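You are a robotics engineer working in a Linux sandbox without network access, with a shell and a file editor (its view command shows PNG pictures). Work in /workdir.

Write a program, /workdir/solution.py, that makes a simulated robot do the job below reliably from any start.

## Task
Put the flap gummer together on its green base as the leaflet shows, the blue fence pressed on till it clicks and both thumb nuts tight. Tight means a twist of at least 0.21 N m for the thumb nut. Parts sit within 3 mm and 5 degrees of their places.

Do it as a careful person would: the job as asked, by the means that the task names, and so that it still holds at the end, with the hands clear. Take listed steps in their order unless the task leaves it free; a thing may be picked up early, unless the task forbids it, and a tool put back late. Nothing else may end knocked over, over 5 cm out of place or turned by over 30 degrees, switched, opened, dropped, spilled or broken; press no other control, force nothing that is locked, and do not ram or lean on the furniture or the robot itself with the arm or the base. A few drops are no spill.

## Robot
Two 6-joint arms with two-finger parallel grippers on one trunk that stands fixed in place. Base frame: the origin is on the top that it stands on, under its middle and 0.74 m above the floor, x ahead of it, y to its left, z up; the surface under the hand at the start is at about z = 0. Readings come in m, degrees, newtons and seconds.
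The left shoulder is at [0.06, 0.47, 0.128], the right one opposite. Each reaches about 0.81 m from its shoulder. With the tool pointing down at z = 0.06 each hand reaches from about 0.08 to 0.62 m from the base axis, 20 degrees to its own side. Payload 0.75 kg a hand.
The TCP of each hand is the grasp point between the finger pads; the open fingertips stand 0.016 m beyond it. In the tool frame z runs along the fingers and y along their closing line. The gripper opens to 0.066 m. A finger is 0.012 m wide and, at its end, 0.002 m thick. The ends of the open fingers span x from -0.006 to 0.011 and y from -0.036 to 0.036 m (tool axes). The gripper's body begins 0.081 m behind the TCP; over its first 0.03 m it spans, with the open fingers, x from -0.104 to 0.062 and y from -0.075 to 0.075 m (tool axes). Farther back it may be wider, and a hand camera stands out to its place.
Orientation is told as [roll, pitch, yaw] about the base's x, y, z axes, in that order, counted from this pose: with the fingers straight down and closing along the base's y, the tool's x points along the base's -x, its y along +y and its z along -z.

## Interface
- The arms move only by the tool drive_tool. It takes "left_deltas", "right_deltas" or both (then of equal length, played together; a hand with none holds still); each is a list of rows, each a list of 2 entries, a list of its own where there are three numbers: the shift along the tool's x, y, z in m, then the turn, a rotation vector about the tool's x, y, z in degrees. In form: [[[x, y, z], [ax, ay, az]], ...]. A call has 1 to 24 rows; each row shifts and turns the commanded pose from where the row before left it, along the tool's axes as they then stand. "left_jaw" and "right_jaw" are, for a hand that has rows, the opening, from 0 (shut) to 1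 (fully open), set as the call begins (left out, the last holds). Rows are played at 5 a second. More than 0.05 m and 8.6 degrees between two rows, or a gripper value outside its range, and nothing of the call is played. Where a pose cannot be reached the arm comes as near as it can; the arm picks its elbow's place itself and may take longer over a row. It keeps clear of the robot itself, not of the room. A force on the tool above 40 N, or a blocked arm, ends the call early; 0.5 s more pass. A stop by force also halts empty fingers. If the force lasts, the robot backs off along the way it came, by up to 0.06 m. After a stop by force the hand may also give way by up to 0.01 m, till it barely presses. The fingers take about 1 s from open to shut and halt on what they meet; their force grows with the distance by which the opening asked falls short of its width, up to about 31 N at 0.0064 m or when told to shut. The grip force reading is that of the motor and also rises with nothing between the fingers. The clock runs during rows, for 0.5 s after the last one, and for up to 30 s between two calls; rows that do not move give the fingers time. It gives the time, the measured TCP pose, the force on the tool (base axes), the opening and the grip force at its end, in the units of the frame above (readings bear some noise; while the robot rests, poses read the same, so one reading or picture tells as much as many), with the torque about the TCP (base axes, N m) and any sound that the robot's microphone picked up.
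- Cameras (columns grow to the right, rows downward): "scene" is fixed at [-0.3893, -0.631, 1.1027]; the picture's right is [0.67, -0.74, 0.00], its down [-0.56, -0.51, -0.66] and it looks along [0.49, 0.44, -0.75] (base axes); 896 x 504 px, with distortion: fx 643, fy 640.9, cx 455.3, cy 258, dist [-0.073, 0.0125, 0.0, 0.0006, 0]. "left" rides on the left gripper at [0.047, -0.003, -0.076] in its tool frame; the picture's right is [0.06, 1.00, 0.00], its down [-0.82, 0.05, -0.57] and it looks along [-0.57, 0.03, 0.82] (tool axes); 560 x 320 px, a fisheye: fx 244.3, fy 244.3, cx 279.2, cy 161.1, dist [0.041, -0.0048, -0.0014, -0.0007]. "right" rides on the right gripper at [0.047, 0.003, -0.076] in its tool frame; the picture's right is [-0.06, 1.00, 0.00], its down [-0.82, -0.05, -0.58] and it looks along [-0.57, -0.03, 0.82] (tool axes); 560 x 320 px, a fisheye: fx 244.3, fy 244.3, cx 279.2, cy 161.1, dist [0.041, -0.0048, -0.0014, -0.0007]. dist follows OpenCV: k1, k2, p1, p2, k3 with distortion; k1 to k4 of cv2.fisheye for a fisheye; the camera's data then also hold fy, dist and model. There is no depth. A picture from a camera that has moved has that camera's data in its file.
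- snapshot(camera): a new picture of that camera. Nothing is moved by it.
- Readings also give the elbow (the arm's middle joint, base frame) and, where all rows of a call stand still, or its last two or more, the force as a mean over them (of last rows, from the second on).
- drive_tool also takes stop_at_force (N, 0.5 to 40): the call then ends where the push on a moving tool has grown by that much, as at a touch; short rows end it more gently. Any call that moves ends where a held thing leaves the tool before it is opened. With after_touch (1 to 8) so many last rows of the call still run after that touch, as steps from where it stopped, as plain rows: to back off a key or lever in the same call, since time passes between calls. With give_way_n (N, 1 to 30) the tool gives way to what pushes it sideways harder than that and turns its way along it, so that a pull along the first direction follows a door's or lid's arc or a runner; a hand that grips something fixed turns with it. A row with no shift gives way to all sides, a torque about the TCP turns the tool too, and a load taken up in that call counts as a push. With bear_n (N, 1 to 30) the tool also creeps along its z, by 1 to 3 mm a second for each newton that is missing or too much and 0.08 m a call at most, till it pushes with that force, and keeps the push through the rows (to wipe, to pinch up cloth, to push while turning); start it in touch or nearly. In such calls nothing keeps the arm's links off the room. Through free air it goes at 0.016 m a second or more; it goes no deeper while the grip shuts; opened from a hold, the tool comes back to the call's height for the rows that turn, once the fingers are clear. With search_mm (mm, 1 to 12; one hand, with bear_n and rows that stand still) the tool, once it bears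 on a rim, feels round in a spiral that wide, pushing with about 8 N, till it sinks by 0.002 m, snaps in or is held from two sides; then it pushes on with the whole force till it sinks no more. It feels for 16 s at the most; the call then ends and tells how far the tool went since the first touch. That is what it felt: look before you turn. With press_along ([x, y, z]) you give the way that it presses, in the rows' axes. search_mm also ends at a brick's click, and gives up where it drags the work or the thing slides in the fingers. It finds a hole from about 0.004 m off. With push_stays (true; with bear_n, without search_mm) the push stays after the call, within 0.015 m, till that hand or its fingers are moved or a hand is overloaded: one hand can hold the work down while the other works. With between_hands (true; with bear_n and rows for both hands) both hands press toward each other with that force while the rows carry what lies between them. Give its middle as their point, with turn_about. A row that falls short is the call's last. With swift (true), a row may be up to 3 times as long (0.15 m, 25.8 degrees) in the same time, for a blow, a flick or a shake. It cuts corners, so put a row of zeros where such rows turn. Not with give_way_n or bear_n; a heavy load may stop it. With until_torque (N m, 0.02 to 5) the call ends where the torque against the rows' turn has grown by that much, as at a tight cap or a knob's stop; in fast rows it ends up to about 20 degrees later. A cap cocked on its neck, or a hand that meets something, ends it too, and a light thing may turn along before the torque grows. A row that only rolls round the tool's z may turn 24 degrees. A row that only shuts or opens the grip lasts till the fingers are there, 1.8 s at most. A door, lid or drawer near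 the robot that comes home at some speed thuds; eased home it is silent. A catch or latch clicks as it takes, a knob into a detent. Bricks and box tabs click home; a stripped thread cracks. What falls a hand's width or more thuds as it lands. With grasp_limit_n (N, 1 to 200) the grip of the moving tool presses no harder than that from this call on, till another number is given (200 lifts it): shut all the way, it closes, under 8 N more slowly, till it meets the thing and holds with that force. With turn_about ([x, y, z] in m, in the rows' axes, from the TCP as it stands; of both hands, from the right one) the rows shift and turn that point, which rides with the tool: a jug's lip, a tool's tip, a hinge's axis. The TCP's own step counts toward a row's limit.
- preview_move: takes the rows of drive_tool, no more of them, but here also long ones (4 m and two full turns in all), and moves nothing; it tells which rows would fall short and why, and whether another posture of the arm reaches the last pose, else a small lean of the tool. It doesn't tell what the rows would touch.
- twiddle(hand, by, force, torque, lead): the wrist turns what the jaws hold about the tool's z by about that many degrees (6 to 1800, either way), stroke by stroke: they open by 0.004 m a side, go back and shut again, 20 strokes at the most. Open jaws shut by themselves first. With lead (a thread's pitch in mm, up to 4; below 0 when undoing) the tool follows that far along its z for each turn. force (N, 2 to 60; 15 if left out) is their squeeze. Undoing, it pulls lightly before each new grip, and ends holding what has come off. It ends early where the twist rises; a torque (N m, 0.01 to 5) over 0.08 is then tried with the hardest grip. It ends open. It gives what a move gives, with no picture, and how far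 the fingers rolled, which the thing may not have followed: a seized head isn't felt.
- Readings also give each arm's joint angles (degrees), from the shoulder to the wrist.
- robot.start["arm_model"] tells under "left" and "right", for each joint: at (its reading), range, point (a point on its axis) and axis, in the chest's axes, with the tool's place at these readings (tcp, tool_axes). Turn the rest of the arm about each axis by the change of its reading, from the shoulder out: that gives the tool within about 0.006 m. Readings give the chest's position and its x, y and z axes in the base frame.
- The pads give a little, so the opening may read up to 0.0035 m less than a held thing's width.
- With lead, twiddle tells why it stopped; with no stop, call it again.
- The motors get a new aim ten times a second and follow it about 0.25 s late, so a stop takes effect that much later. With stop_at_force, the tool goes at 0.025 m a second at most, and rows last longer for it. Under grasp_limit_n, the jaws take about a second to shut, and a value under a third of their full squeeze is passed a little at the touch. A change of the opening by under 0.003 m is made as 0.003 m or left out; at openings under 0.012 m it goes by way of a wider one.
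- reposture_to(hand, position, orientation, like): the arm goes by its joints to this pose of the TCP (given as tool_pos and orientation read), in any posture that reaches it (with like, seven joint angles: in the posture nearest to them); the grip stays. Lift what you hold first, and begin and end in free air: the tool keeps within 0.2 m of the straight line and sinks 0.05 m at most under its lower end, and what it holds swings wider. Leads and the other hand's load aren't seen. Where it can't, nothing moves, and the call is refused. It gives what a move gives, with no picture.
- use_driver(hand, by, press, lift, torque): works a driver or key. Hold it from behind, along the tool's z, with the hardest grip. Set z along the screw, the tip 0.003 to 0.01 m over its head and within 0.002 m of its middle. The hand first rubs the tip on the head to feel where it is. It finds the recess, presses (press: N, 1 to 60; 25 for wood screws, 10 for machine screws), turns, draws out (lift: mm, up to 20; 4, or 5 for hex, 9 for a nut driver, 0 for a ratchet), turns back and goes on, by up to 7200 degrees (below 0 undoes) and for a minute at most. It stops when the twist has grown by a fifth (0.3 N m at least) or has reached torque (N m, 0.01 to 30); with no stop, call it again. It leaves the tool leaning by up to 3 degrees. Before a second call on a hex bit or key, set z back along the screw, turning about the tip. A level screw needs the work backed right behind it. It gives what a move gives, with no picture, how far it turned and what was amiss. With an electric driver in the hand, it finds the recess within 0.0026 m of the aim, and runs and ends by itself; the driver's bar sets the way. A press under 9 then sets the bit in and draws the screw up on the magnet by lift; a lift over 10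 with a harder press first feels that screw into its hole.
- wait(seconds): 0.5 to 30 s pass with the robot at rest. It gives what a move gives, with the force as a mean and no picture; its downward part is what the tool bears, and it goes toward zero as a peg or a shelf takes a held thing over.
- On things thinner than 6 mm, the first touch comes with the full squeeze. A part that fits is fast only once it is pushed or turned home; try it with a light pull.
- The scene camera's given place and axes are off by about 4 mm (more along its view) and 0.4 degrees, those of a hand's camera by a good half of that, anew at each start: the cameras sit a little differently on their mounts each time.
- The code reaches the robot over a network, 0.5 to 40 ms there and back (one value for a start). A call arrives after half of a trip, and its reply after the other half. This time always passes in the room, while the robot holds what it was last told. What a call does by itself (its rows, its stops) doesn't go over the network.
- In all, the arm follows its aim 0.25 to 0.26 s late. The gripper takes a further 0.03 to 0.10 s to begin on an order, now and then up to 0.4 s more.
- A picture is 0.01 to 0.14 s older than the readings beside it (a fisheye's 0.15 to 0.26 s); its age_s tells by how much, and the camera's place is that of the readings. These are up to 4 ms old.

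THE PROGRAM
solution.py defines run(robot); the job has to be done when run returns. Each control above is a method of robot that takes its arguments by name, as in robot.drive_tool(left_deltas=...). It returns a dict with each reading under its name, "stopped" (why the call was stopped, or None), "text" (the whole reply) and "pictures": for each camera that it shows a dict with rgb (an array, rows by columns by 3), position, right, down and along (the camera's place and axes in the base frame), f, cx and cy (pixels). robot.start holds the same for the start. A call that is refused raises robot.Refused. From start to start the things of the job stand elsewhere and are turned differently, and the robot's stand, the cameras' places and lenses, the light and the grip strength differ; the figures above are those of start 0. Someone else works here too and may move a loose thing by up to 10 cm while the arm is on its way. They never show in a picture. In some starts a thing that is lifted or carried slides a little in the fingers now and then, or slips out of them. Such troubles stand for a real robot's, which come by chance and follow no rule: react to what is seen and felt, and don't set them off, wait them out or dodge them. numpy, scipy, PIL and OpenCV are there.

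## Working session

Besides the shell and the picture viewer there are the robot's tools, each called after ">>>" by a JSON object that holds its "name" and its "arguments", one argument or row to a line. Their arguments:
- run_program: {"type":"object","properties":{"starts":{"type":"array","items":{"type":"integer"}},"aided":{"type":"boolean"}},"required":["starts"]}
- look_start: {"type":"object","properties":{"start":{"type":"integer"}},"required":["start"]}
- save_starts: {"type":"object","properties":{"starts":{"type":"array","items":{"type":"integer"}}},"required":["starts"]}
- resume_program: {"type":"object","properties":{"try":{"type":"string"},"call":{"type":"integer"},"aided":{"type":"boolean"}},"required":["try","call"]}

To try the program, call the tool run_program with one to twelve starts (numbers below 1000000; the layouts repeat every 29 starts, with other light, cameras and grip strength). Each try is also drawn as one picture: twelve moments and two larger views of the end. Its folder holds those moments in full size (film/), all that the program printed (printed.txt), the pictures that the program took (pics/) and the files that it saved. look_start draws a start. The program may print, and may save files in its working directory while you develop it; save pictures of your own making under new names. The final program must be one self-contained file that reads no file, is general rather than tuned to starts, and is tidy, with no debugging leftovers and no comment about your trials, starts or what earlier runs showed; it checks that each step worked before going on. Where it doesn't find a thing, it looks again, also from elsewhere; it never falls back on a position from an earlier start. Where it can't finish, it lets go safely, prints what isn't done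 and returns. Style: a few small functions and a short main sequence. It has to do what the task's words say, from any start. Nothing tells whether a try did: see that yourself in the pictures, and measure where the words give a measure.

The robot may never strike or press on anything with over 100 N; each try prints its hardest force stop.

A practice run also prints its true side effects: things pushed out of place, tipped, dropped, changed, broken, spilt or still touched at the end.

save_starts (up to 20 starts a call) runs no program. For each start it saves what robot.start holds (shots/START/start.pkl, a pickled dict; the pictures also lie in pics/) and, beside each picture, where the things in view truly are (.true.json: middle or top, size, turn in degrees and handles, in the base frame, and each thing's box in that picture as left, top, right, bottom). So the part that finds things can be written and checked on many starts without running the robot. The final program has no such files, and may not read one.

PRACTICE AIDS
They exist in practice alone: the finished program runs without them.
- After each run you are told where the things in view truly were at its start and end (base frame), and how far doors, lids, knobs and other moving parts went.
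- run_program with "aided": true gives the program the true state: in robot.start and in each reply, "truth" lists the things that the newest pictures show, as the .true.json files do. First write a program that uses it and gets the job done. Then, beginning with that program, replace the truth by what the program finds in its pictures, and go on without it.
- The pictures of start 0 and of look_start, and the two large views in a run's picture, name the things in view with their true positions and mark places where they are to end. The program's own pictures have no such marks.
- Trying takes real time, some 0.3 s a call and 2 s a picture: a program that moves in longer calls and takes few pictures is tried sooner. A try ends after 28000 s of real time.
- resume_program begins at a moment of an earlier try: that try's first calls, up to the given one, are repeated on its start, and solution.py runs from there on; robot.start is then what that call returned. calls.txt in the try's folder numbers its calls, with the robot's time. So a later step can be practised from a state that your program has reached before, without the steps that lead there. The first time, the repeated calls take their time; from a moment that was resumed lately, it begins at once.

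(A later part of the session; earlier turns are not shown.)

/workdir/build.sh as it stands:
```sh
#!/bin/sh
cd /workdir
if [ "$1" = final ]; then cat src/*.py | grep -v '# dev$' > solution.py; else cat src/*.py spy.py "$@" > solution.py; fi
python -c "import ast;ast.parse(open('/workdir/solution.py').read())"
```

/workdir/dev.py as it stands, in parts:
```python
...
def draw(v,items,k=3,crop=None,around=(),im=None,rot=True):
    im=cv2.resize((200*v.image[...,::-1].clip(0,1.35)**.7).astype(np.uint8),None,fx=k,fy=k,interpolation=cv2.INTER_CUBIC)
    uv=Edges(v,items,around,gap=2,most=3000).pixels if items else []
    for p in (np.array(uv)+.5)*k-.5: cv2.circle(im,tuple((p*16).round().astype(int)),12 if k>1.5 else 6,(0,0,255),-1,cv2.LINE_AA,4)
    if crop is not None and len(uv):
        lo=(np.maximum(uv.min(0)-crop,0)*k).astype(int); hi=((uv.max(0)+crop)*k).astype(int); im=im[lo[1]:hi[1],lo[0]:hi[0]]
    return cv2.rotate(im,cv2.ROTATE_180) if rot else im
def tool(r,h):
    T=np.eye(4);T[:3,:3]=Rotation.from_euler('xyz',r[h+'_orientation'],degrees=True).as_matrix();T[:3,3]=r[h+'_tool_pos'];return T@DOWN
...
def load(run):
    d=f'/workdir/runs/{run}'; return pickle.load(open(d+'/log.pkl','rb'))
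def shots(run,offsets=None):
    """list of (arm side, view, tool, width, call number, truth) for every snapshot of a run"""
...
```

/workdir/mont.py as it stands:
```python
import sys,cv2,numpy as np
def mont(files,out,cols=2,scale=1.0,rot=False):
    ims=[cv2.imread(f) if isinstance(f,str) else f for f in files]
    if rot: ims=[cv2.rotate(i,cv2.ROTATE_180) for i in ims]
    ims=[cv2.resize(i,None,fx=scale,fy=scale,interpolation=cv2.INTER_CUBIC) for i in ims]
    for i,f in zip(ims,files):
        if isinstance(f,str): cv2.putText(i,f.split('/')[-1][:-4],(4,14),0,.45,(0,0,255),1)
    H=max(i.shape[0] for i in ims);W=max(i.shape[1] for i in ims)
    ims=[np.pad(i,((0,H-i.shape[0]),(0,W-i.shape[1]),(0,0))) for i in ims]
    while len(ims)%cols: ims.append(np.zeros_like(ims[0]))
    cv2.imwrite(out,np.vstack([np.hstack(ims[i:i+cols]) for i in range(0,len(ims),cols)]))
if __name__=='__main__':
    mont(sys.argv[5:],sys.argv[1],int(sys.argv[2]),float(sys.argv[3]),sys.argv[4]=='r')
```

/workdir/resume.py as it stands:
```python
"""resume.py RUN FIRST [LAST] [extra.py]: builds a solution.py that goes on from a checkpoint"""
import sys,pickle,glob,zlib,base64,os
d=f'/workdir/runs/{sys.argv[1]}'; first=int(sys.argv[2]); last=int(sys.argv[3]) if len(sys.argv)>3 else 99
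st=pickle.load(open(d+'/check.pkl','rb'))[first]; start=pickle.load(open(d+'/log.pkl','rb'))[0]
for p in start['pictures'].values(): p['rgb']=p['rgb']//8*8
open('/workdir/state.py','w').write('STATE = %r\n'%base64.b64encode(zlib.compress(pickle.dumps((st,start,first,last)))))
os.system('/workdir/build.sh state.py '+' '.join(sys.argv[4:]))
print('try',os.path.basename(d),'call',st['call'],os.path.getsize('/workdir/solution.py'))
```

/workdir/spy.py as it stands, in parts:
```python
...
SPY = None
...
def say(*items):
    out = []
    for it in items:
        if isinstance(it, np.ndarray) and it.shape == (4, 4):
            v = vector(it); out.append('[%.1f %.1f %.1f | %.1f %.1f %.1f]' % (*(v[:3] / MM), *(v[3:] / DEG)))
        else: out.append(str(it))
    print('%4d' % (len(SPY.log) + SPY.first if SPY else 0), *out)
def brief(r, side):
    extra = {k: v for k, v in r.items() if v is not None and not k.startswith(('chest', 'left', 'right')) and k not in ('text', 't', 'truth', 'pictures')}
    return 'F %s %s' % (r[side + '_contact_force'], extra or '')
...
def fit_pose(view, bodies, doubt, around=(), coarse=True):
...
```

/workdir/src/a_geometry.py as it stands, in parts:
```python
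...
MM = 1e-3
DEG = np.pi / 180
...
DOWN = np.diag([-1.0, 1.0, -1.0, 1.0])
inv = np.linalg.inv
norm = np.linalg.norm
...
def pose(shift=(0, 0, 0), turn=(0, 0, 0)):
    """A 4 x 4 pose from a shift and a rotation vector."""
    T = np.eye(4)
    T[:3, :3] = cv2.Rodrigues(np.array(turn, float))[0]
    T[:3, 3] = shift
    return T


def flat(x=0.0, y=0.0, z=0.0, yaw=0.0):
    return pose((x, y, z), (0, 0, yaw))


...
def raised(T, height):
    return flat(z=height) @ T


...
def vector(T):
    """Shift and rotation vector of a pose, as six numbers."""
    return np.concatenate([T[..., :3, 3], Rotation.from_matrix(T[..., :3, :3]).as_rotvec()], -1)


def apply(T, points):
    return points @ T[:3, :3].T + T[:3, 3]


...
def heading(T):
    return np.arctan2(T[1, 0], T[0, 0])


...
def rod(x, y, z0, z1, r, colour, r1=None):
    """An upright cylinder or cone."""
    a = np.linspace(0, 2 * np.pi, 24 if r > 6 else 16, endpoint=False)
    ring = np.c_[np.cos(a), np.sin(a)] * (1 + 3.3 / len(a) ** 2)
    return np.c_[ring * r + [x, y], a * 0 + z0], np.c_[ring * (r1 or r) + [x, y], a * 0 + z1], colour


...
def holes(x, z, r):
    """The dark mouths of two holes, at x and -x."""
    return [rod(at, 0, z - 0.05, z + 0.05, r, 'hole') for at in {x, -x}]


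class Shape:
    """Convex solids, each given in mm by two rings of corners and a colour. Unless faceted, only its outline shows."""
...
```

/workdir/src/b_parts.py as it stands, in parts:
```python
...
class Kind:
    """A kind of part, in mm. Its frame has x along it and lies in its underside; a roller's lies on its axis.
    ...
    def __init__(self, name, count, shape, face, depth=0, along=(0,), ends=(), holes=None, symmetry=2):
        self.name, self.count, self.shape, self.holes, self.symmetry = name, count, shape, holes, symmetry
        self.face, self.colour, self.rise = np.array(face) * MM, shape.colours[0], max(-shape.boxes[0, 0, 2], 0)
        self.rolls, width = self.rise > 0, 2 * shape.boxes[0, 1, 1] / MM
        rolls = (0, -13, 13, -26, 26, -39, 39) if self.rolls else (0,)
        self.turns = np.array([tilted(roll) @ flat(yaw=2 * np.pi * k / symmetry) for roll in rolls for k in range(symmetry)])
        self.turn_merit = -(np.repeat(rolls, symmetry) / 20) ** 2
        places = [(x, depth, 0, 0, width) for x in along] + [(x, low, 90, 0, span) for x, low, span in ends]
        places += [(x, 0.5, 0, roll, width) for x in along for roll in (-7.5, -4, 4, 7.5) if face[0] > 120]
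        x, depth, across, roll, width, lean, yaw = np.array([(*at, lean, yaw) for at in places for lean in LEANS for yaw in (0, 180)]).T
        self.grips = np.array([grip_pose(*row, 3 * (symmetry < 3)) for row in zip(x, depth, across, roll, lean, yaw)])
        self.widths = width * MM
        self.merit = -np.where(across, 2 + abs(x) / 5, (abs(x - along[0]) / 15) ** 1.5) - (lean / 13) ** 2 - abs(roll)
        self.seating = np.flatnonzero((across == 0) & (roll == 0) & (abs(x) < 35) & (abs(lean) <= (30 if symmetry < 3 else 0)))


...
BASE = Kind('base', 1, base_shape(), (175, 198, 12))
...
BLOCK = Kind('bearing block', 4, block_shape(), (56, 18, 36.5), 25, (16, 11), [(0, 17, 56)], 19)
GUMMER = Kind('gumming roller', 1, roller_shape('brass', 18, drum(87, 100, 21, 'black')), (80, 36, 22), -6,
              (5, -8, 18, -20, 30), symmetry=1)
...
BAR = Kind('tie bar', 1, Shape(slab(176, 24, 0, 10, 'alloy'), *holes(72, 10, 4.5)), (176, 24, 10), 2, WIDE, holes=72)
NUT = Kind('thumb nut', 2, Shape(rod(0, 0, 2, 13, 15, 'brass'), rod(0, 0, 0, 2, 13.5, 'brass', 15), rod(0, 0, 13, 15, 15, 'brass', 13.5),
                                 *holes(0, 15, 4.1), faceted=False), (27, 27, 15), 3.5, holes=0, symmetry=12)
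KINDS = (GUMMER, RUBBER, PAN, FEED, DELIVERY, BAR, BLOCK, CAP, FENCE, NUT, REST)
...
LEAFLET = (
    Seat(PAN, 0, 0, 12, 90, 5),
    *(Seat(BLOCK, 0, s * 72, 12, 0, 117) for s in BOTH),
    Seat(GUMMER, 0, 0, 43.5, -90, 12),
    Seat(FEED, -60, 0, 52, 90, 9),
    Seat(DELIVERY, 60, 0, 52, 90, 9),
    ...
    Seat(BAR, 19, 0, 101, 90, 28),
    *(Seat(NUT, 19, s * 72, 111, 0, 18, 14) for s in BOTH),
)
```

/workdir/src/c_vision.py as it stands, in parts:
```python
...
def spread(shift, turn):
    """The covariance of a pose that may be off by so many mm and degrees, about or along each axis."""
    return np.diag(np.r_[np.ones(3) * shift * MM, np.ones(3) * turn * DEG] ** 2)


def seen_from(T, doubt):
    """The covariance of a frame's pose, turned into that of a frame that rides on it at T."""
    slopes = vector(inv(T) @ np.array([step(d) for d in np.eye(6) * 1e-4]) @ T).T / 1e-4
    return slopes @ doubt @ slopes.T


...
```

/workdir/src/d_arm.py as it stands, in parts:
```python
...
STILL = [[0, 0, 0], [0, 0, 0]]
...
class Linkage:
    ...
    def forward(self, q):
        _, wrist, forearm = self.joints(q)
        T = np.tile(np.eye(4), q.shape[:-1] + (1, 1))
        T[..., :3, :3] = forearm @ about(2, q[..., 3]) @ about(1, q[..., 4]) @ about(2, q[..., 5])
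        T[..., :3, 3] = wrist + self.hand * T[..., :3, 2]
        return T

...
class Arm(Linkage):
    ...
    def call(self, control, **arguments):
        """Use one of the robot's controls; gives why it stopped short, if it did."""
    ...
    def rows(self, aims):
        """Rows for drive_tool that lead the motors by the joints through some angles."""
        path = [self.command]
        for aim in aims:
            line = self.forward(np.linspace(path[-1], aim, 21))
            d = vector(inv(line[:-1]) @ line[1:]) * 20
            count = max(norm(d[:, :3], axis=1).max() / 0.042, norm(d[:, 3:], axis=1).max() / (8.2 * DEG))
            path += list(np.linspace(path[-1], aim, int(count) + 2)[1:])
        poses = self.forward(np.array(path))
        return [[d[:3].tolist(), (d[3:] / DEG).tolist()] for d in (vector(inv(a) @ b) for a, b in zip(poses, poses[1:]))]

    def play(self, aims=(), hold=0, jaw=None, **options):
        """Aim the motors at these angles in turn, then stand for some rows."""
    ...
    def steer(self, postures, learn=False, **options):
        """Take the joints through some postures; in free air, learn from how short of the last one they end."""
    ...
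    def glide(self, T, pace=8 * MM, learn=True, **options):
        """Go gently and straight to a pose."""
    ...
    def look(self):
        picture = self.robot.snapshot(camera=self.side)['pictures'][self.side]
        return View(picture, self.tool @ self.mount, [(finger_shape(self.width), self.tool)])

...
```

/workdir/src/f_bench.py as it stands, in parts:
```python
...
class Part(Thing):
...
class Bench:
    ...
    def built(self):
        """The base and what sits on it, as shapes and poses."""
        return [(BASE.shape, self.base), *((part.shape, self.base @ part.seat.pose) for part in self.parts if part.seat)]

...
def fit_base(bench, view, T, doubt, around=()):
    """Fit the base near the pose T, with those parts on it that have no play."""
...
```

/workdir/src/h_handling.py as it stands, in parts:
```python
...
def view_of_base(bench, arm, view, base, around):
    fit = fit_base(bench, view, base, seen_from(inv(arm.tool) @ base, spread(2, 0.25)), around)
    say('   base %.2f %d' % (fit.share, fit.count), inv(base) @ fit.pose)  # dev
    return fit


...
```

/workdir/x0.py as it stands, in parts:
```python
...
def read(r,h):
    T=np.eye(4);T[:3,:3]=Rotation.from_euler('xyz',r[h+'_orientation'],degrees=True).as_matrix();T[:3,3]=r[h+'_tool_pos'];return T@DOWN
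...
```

View /workdir/v/a.png

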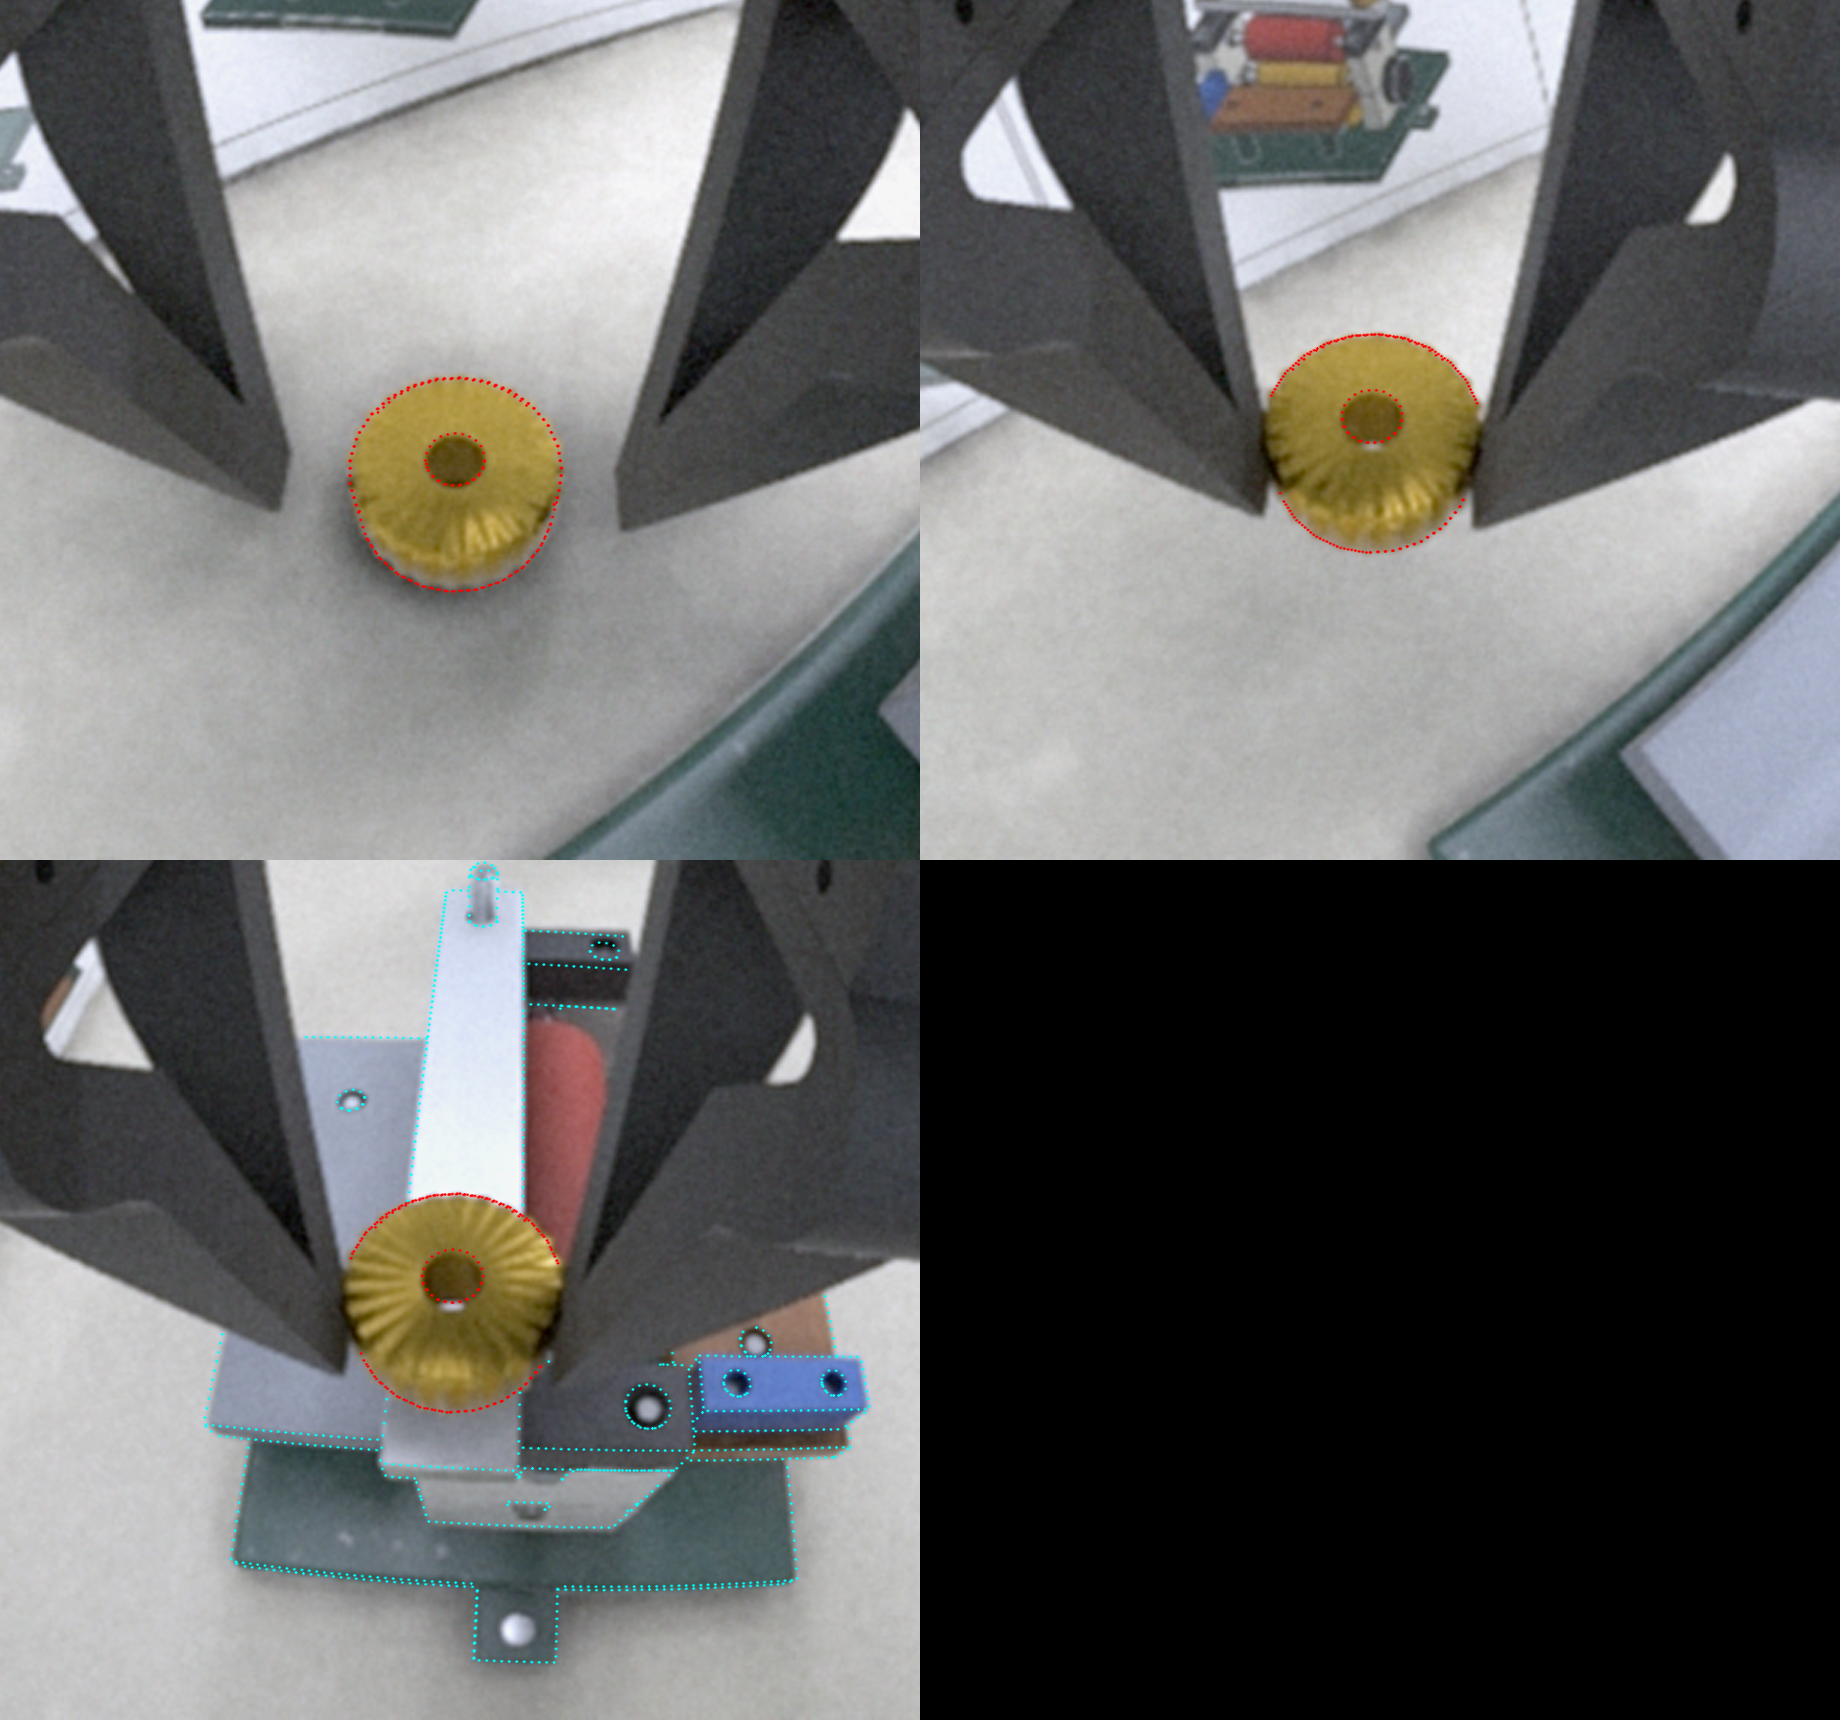

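View /workdir/v/b.png

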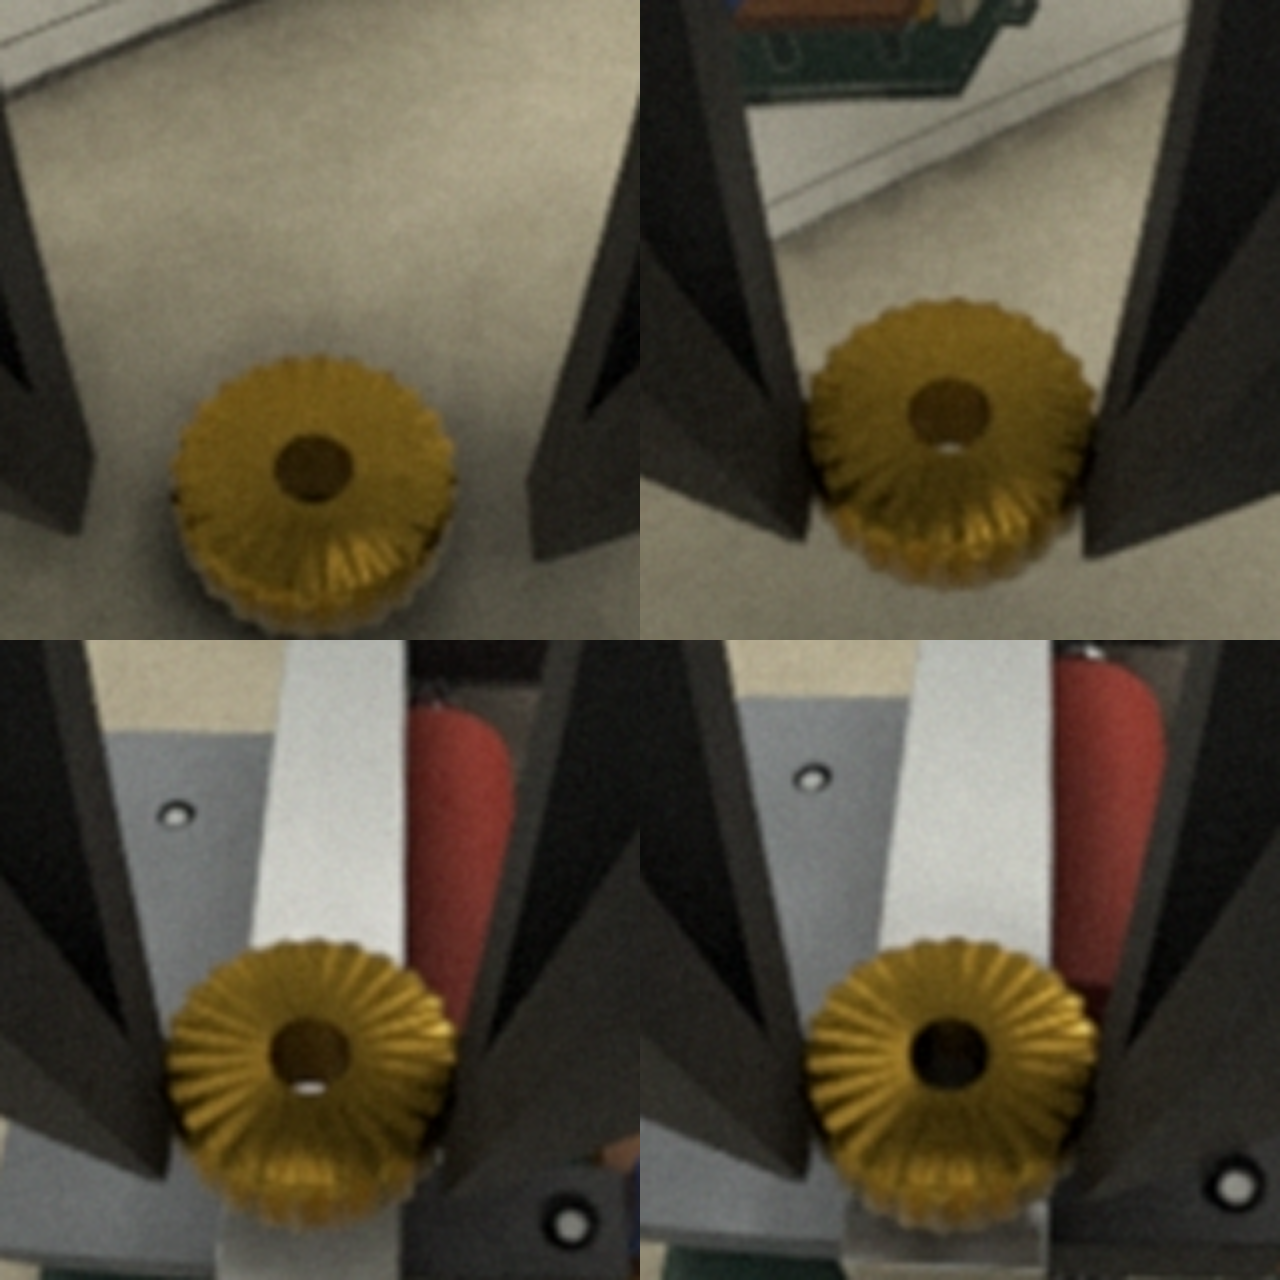

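```bash
cd /workdir && cat > nutfit.py <<'E'
from dev import *
import dev
data=[]
for s in (6,22,1):
    run=f'017_start{s}'; ck=pickle.load(open(f'runs/{run}/check.pkl','rb')); c=ck[max(ck)]
    first=ck[13]['call']
    class B: pass
    b=B(); b.parts=[]
    for i in range(13):
        p=Part(LEAFLET[i].kind,np.eye(4)); p.seat=LEAFLET[i]; b.parts.append(p)
    for v in shots(run,[a['offsets'] for a in c['arms']]):
        if v.n<first: continue
        nuts=[t for t in v.truth or [] if 'nut' in t['name'] and .109<t['foot_top_z'][0]<.12]
        if not nuts: continue
        t=min(nuts,key=lambda t:norm(v.tool[:2,3]-t['centre'][:2]))
        if norm(v.tool[:3,3]-t['centre'])>.05: continue
        loc=apply(inv(c['base']),np.array(t['centre'])); z=(t['centre'][2]-.0075+t['foot_top_z'][0]+t['foot_top_z'][1]-.015)/3
        P=flat(.019,np.sign(loc[1])*.072,z)
        f=fit_base(b,v,c['base'],seen_from(inv(v.tool)@c['base'],spread(3,.5)),[(NUT.shape,c['base']@P)])
        f=fit_base(b,v,f.pose,seen_from(inv(v.tool)@c['base'],spread(3,.5)),[(NUT.shape,f.pose@P)])
        T=f.pose@P; ar=[(BASE.shape,f.pose)]+[(p.shape,f.pose@p.seat.pose) for p in b.parts]
        print(s,v.n,'%.2f'%f.share,'z %.1f'%(z/MM),'in tool',(inv(v.tool)@T)[:3,3]/MM,'w',v.width)
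        if f.share>.6: data.append((v,T,ar))
def shape(r,c,h,hr,hz=15):
    return Shape(rod(0,0,h,15-h,r,'brass'),rod(0,0,0,h,r-c,'brass',r),rod(0,0,15-h,15,r,'brass',r-c),*holes(0,hz,hr),faceted=False)
for par in [(15,1.5,2,4.1),(15.3,1.5,2,4.1),(15.5,1.5,2,4.1),(15,.5,.5,4.1),(15.3,.8,.8,4.1),(15.3,.3,.3,4.1),(15.5,1,1,4.2),(15.2,1,1,4.2)]:
    sh=shape(*par); out=[]
    for v,T,ar in data:
        f=fit_pose(v,[(sh,T)],spread(3,3),ar,coarse=False); f=fit_pose(v,[(sh,f.pose)],spread(3,3),ar,coarse=False)
        U=inv(v.tool)[:3,:3]@T[:3,:3]; d=vector(inv(T)@f.pose)
        out.append([f.share,*(U@d[:3]/MM),*(U@d[3:]/DEG)])
    print(par,np.median(out,0).round(2),np.std(out,0).round(2))
pickle.dump([(v.n) for v,_,_ in data],open('/tmp/x.pkl','wb'))
mont([draw(v,[(shape(15.3,.8,.8,4.1),T)],5,25,ar) for v,T,ar in data[::3][:6]],'v/a.png',3)
E
python nutfit.py
```

```text
6 575 0.67 z 118.2 in tool [-3.938  0.204 22.349] w 0.0292
6 577 0.75 z 116.8 in tool [-0.652 -0.414 17.272] w 0.0659
6 579 0.74 z 114.8 in tool [ 1.731  1.447 18.089] w 0.0659
6 581 0.78 z 114.2 in tool [ 1.32   0.336 23.165] w 0.0659
6 583 0.72 z 113.2 in tool [ 2.219  2.699 16.488] w 0.0474
6 585 0.86 z 112.8 in tool [-21.347   5.754  16.229] w 0.0
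22 715 0.75 z 118.2 in tool [-1.794 -0.079 22.924] w 0.0296
22 717 0.75 z 114.2 in tool [ 1.197  1.462 19.769] w 0.0467
22 719 0.76 z 113.8 in tool [ 4.649 -1.51  14.425] w 0.0327
22 770 0.57 z 118.2 in tool [-0.827  0.18  23.258] w 0.0293
22 772 0.77 z 116.8 in tool [ 1.198  1.142 23.469] w 0.0464
22 774 0.78 z 114.2 in tool [ 3.606  0.097 23.865] w 0.0657
22 776 0.75 z 113.8 in tool [-1.473 -1.855 12.849] w 0.0657
22 780 0.77 z 113.8 in tool [-3.156  2.208 56.426] w 0.0395
1 552 0.88 z 118.2 in tool [-2.173 -0.391 22.908] w 0.0299
1 554 0.69 z 115.8 in tool [ 1.595 -0.697 22.186] w 0.0661
1 556 0.84 z 112.2 in tool [-0.49  -1.189 14.597] w 0.0455
1 601 0.83 z 118.2 in tool [-4.757  0.163 20.182] w 0.0293
1 603 0.75 z 117.8 in tool [ 2.005 -0.345  1.913] w 0.0659
(15, 1.5, 2, 4.1) [ 0.83  0.02 -0.29 -3.03 -0.57 -3.69  0.07] [0.06 0.72 0.33 0.85 0.66 1.64 2.57]
(15.3, 1.5, 2, 4.1) [ 0.83 -0.45 -0.23 -1.38 -0.5  -3.74  0.13] [0.07 0.71 0.33 0.72 0.68 1.77 2.54]
(15.5, 1.5, 2, 4.1) [ 0.83 -1.08 -0.17 -0.3  -0.77 -3.61  0.06] [0.08 0.92 0.3  1.16 0.92 2.27 2.67]
(15, 0.5, 0.5, 4.1) [ 0.81  1.21 -0.27 -2.57 -0.49  0.73  0.09] [0.04 1.08 0.29 1.24 0.82 2.21 2.56]
(15.3, 0.8, 0.8, 4.1) [ 0.82  0.31 -0.2  -1.19 -0.43 -0.3  -0.08] [0.06 1.04 0.29 1.24 0.94 2.29 2.64]
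(15.3, 0.3, 0.3, 4.1) [ 0.82  0.36 -0.19 -0.94 -0.5   1.52  0.59] [0.05 1.   0.31 1.25 1.12 2.26 2.64]
(15.5, 1, 1, 4.2) [ 0.82 -0.42 -0.12  0.13 -0.55 -1.02 -0.01] [0.05 1.   0.34 1.27 0.84 1.78 2.64]
(15.2, 1, 1, 4.2) [ 0.82 -0.23 -0.18 -0.61 -0.51 -1.43 -0.09] [0.05 1.14 0.34 1.24 0.69 1.78 2.8 ]
```

```bash
cd /workdir && python - <<'E'
import re
def sub(f,a,b):
    s=open(f).read(); assert s.count(a)==1,(f,a,s.count(a)); open(f,'w').write(s.replace(a,b))
sub('src/b_parts.py',"""NUT = Kind('thumb nut', 2, Shape(rod(0, 0, 2, 13, 15, 'brass'), rod(0, 0, 0, 2, 13.5, 'brass', 15), rod(0, 0, 13, 15, 15, 'brass', 13.5),
                                 *holes(0, 15, 4.1), faceted=False), (27, 27, 15), 3.5, holes=0, symmetry=12)""",
"""NUT = Kind('thumb nut', 2, Shape(rod(0, 0, 0.5, 14.5, 15.35, 'brass'), *holes(0, 15, 4.15), faceted=False), (27, 27, 15), 3, holes=0, symmetry=12)""")
sub('src/b_parts.py',"3 * (symmetry < 3))","3 if symmetry < 3 else 1)")
sub('src/b_parts.py',"111, 0, 18, 14)","111, 0, 18, 7.5)")
sub('src/b_parts.py',"(80, 36, 22), -6,","(80, 36, 22), -3,")
sub('src/d_arm.py',"""            count = max(norm(d[:, :3], axis=1).max() / 0.042, norm(d[:, 3:], axis=1).max() / (8.2 * DEG))
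""","""            turn = 8.2 * DEG if (aim - path[-1])[:5].any() else 23 * DEG
            count = max(norm(d[:, :3], axis=1).max() / 0.042, norm(d[:, 3:], axis=1).max() / turn)
""")
sub('src/d_arm.py',"""        return [[d[:3].tolist(), (d[3:] / DEG).tolist()] for d in (vector(inv(a) @ b) for a, b in zip(poses, poses[1:]))]""",
"""        return [[d[:3].round(8).tolist(), (d[3:] / DEG).round(6).tolist()] for d in vector(inv(poses[:-1]) @ poses[1:]).reshape(-1, 6)]""")
sub('src/d_arm.py',"""        poses = self.forward(np.array(path))
""","""        poses = self.forward(np.array(path))
""")
E
python - <<'E'
import re
s=open('/workdir/nutfit.py').read()
s=s.replace("    sh=shape(*par);","    sh=NUT.shape;").replace("for par in [","for par in [0] or [")
s=s[:s.index('pickle.dump')]
exec(s.replace("print(s,v.n,","(s,v.n,"))
print(vector(np.zeros((0,4,4))).shape if 0 else '')
try: print(vector(np.zeros((0,4,4))))
except Exception as e: print(e)
E
```

```text
0 [ 0.84  0.01 -0.17 -0.41 -0.61  0.83  0.28] [0.05 0.97 0.29 1.22 0.89 1.73 1.91]

[]
```

```bash
cd /workdir && cat > xnut.py <<'E'
def truth(arm):
    return [(t['centre'][2], t['yaw']) for t in arm.reply.get('truth', []) if 'nut' in t['name'] and t['centre'][2] > .1]
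def roll(arm, angle, **options):
    arm.call('drive_tool', **{arm.side + '_deltas': arm.rows([np.r_[arm.command[:5], angle]]) + [STILL] * 2}, **options)
    arm.command = np.r_[arm.command[:5], angle]
def state(arm, what):
    say(what, 'lag', ((arm.command - arm.read) / DEG).round(1), 'T', arm.reply[arm.side + '_wrist_torque'], 'w %.1f g %.1f' % (arm.width / MM, arm.reply[arm.side + '_grasp_force']), brief(arm.reply, arm.side), truth(arm))
def tighten(arm, goal):
    bench = SPY.bench
    arm.steer([arm.q]); state(arm, 'relaxed')
    place = inv(bench.base) @ goal; place = flat(.019, np.sign(place[1, 3]) * .072, .111); rise = 7 * MM
    for stroke in range(11):
        arm.play(hold=1, jaw=0, grasp_limit_n=8); state(arm, ' shut')
        roll(arm, 140 * DEG); state(arm, ' turned')
        twist = arm.reply[arm.side + '_wrist_torque'][2]
        arm.play(hold=1, jaw=arm.span + 9 * MM)
        roll(arm, -140 * DEG); state(arm, ' back')
        view = arm.look()
        base = view_of_base(bench, arm, view, bench.base, [(NUT.shape, bench.base @ raised(place, rise))]).pose
        fit = fit_pose(view, [(NUT.shape, base @ raised(place, rise))], spread([.5, .5, 2], .3), [(s, base @ inv(bench.base) @ T) for s, T in bench.built()])
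        rise = (inv(base @ place) @ fit.pose)[2, 3]
        say('  nut %.2f' % fit.share, inv(base @ place) @ fit.pose, 'in tool', (inv(arm.tool) @ fit.pose)[:3, 3].round(4) * 1000)
        aim = flat(*fit.pose[:3, 3] + [0, 0, 1 * MM], heading(arm.tool @ DOWN)) @ NUT.grips[0]
        say('  aim', inv(arm.tool) @ aim)
        if norm((inv(arm.tool) @ aim)[:3, 3]) > 1.5 * MM:
            arm.glide(aim, hold=1); say('  aim', inv(arm.tool) @ aim)
        if abs(twist) > 0.15: break
    arm.play(hold=1, jaw=0, grasp_limit_n=200); state(arm, ' shut')
    for k in range(12):
        roll(arm, arm.command[5] + 2 * DEG); state(arm, ' last')
        if abs(arm.reply[arm.side + '_wrist_torque'][2]) > 0.42: break
    roll(arm, arm.read[5]); state(arm, ' eased')
_resumed = resumed
def resumed(bench, first, last):
    SPY.bench = bench
    _resumed(bench, first, last)
E
python resume.py 017_start22 13 99 xnut.py
```

```text
try 017_start22 call 672 789561
```

>>> {"name": "resume_program", "arguments": {
  "try": "017_start22",
  "call": 672,
  "aided": true
}}

```text
start 22: the program ran to its end; ended at 1447 s after 207 calls; force stops 0; side effects: none; picture: runs/018_start22/film.png
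truly, at the start (base frame, m): paste pan middle [0.396, 0.34, 0.011], turned -88.0 degrees; bearing block middle [0.118, 0.214, 0.018], turned -48.0 degrees; bearing block middle [0.239, -0.045, 0.018], turned -51.0 degrees; bearing block middle [0.319, -0.114, 0.018], turned 19.0 degrees; bearing block middle [0.458, -0.096, 0.018], turned -168.0 degrees; gumming roller middle [0.147, 0.319, 0.019], turned -7.0 degrees; rubber roller middle [0.44, 0.37, 0.018], turned -88.0 degrees; feed board middle [0.401, 0.56, 0.01], turned -81.0 degrees; delivery board middle [0.591, 0.472, 0.005], turned -170.0 degrees; bearing cap middle [0.45, 0.123, 0.008], turned -122.0 degrees; bearing cap middle [0.443, -0.03, 0.008], turned 86.0 degrees; tie bar middle [0.492, 0.33, 0.005], turned -89.0 degrees; paper fence middle [0.447, -0.196, 0.008], turned 65.0 degrees; thumb nut middle [0.066, 0.078, 0.008], turned 138.0 degrees; thumb nut middle [0.378, -0.099, 0.008], turned 163.0 degrees; letter a block middle [0.383, -0.47, 0.012], turned -88.0 degrees
truly, at the end (base frame, m): paste pan middle [0.316, 0.15, 0.026], turned 91.0 degrees; bearing block middle [0.312, 0.078, 0.067], turned -90.0 degrees; bearing block middle [0.311, 0.223, 0.03], turned 90.0 degrees; bearing block middle [0.312, 0.222, 0.068], turned -90.0 degrees; bearing block middle [0.312, 0.078, 0.03], turned 90.0 degrees; gumming roller middle [0.312, 0.142, 0.044], turned -90.0 degrees; rubber roller middle [0.312, 0.151, 0.081], turned -90.0 degrees; feed board middle [0.252, 0.149, 0.062], turned -90.0 degrees; delivery board middle [0.373, 0.149, 0.057], turned -90.0 degrees; bearing cap middle [0.313, 0.223, 0.094], turned 90.0 degrees; bearing cap middle [0.312, 0.078, 0.093], turned -90.0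 degrees; tie bar middle [0.332, 0.15, 0.108], turned -90.0 degrees; paper fence middle [0.252, 0.207, 0.07], turned -90.0 degrees; thumb nut middle [0.331, 0.078, 0.121], turned 66.0 degrees; thumb nut middle [0.331, 0.222, 0.12], turned 60.0 degrees; letter e block middle [0.377, -0.405, 0.012], turned -92.0 degrees
, -1.0), (0.12, 60.0)]
 856  turned lag [ 0.3 -0.3 -0.5  0.1 -0.1  0.7] T [-0.05, 0.04, 0.17] w 29.6 g 7.5 F [-0.2, -1.4, -0.1]  [(0.121, 89.0), (0.12, 60.0)]
 858  back lag [ 0.  -0.4 -0.4 -0.  -0.1 -0.6] T [-0.08, 0.0, -0.09] w 39.9 g 0.0 F [-0.2, 0.4, 0.3]  [(0.121, 89.0), (0.12, 60.0)]
 859    base 0.56 359 [0.9 -0.1 -1.0 | -0.5 -0.1 0.0]
 859   nut 0.77 [-0.2 -0.2 3.0 | 0.0 0.0 -0.0] in tool [ 1.7  0.4 21. ]
 859   aim [0.7 0.5 1.0 | 0.2 -0.1 -0.0]
 860  shut lag [ 0.1 -0.5 -0.3 -0.2 -0.4 -0. ] T [-0.07, -0.01, -0.11] w 30.0 g 33.5 F [-1.1, 1.4, -0.6]  [(0.121, 89.0), (0.12, 60.0)]
 861  last lag [ 0.  -0.4 -0.4 -0.1 -0.3  0.5] T [0.13, -0.2, 0.09] w 30.0 g 32.7 F [-0.4, 0.1, 0.4]  [(0.121, 87.0), (0.12, 60.0)]
 862  last lag [ 0.1 -0.4 -0.4 -0.1 -0.2  0.8] T [-0.01, -0.01, 0.09] w 30.0 g 33.3 F [-1.3, 1.5, -0.3]  [(0.121, 86.0), (0.12, 60.0)]
 863  last lag [ 0.1 -0.4 -0.4 -0.1 -0.2  0.5] T [0.01, 0.1, 0.1] w 30.0 g 32.7 F [0.0, -0.9, 0.0]  [(0.121, 84.0), (0.12, 60.0)]
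 864  last lag [ 0.1 -0.4 -0.4 -0.1 -0.2  0.8] T [-0.04, 0.08, 0.1] w 30.0 g 33.3 F [-1.5, 0.1, 0.2]  [(0.121, 82.0), (0.12, 60.0)]
 865  last lag [ 0.1 -0.4 -0.4 -0.2 -0.2  0.4] T [0.03, 0.1, 0.13] w 30.0 g 33.5 F [-0.6, -1.2, 0.7]  [(0.121, 79.0), (0.12, 60.0)]
 866  last lag [ 0.  -0.4 -0.4 -0.1 -0.2  0.6] T [0.11, -0.12, 0.07] w 30.0 g 33.1 F [0.3, -0.4, 0.3]  [(0.121, 78.0), (0.12, 60.0)]
 867  last lag [ 0.  -0.4 -0.4 -0.1 -0.2  0.7] T [0.03, 0.02, 0.09] w 30.0 g 32.7 F [-0.4, -0.1, 0.4]  [(0.121, 76.0), (0.12, 60.0)]
 868  last lag [ 0.  -0.4 -0.3 -0.1 -0.2  0.4] T [0.02, 0.07, 0.15] w 30.0 g 32.9 F [-0.8, -1.2, -0.6]  [(0.121, 73.0), (0.12, 60.0)]
 869  last lag [ 0.1 -0.4 -0.4 -0.2 -0.1  0.9] T [0.04, 0.06, 0.14] w 30.0 g 33.2 F [-0.5, 0.6, 0.2]  [(0.121, 72.0), (0.12, 60.0)]
 870  last lag [ 0.  -0.4 -0.4 -0.2 -0.1  0.6] T [0.03, 0.1, 0.1] w 30.0 g 33.1 F [-0.8, -0.9, 0.4]  [(0.121, 70.0), (0.12, 60.0)]
 871  last lag [ 0.  -0.4 -0.5 -0.1 -0.   0.3] T [0.2, 0.01, 0.13] w 30.0 g 33.1 F [-0.2, -1.6, 1.3]  [(0.121, 67.0), (0.12, 60.0)]
 872  last lag [ 0.  -0.4 -0.4 -0.1 -0.1  0.7] T [0.11, 0.06, 0.11] w 30.0 g 32.8 F [-1.2, -0.3, 0.4]  [(0.121, 66.0), (0.12, 60.0)]
 873  eased lag [ 0.  -0.4 -0.4 -0.1 -0.1 -0.1] T [-0.07, 0.05, 0.01] w 30.0 g 33.3 F [-1.2, 1.5, 0.0]  [(0.121, 66.0), (0.12, 60.0)]
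 877    base 0.72 462 [0.8 -1.1 -0.8 | -0.5 -0.0 -0.1]
 877   check base 0.72 part 0.84 0.91 65 [0.8 1.8 -1.1 | 0.2 -0.5 0.2]








































cpu 30 calls 207
```

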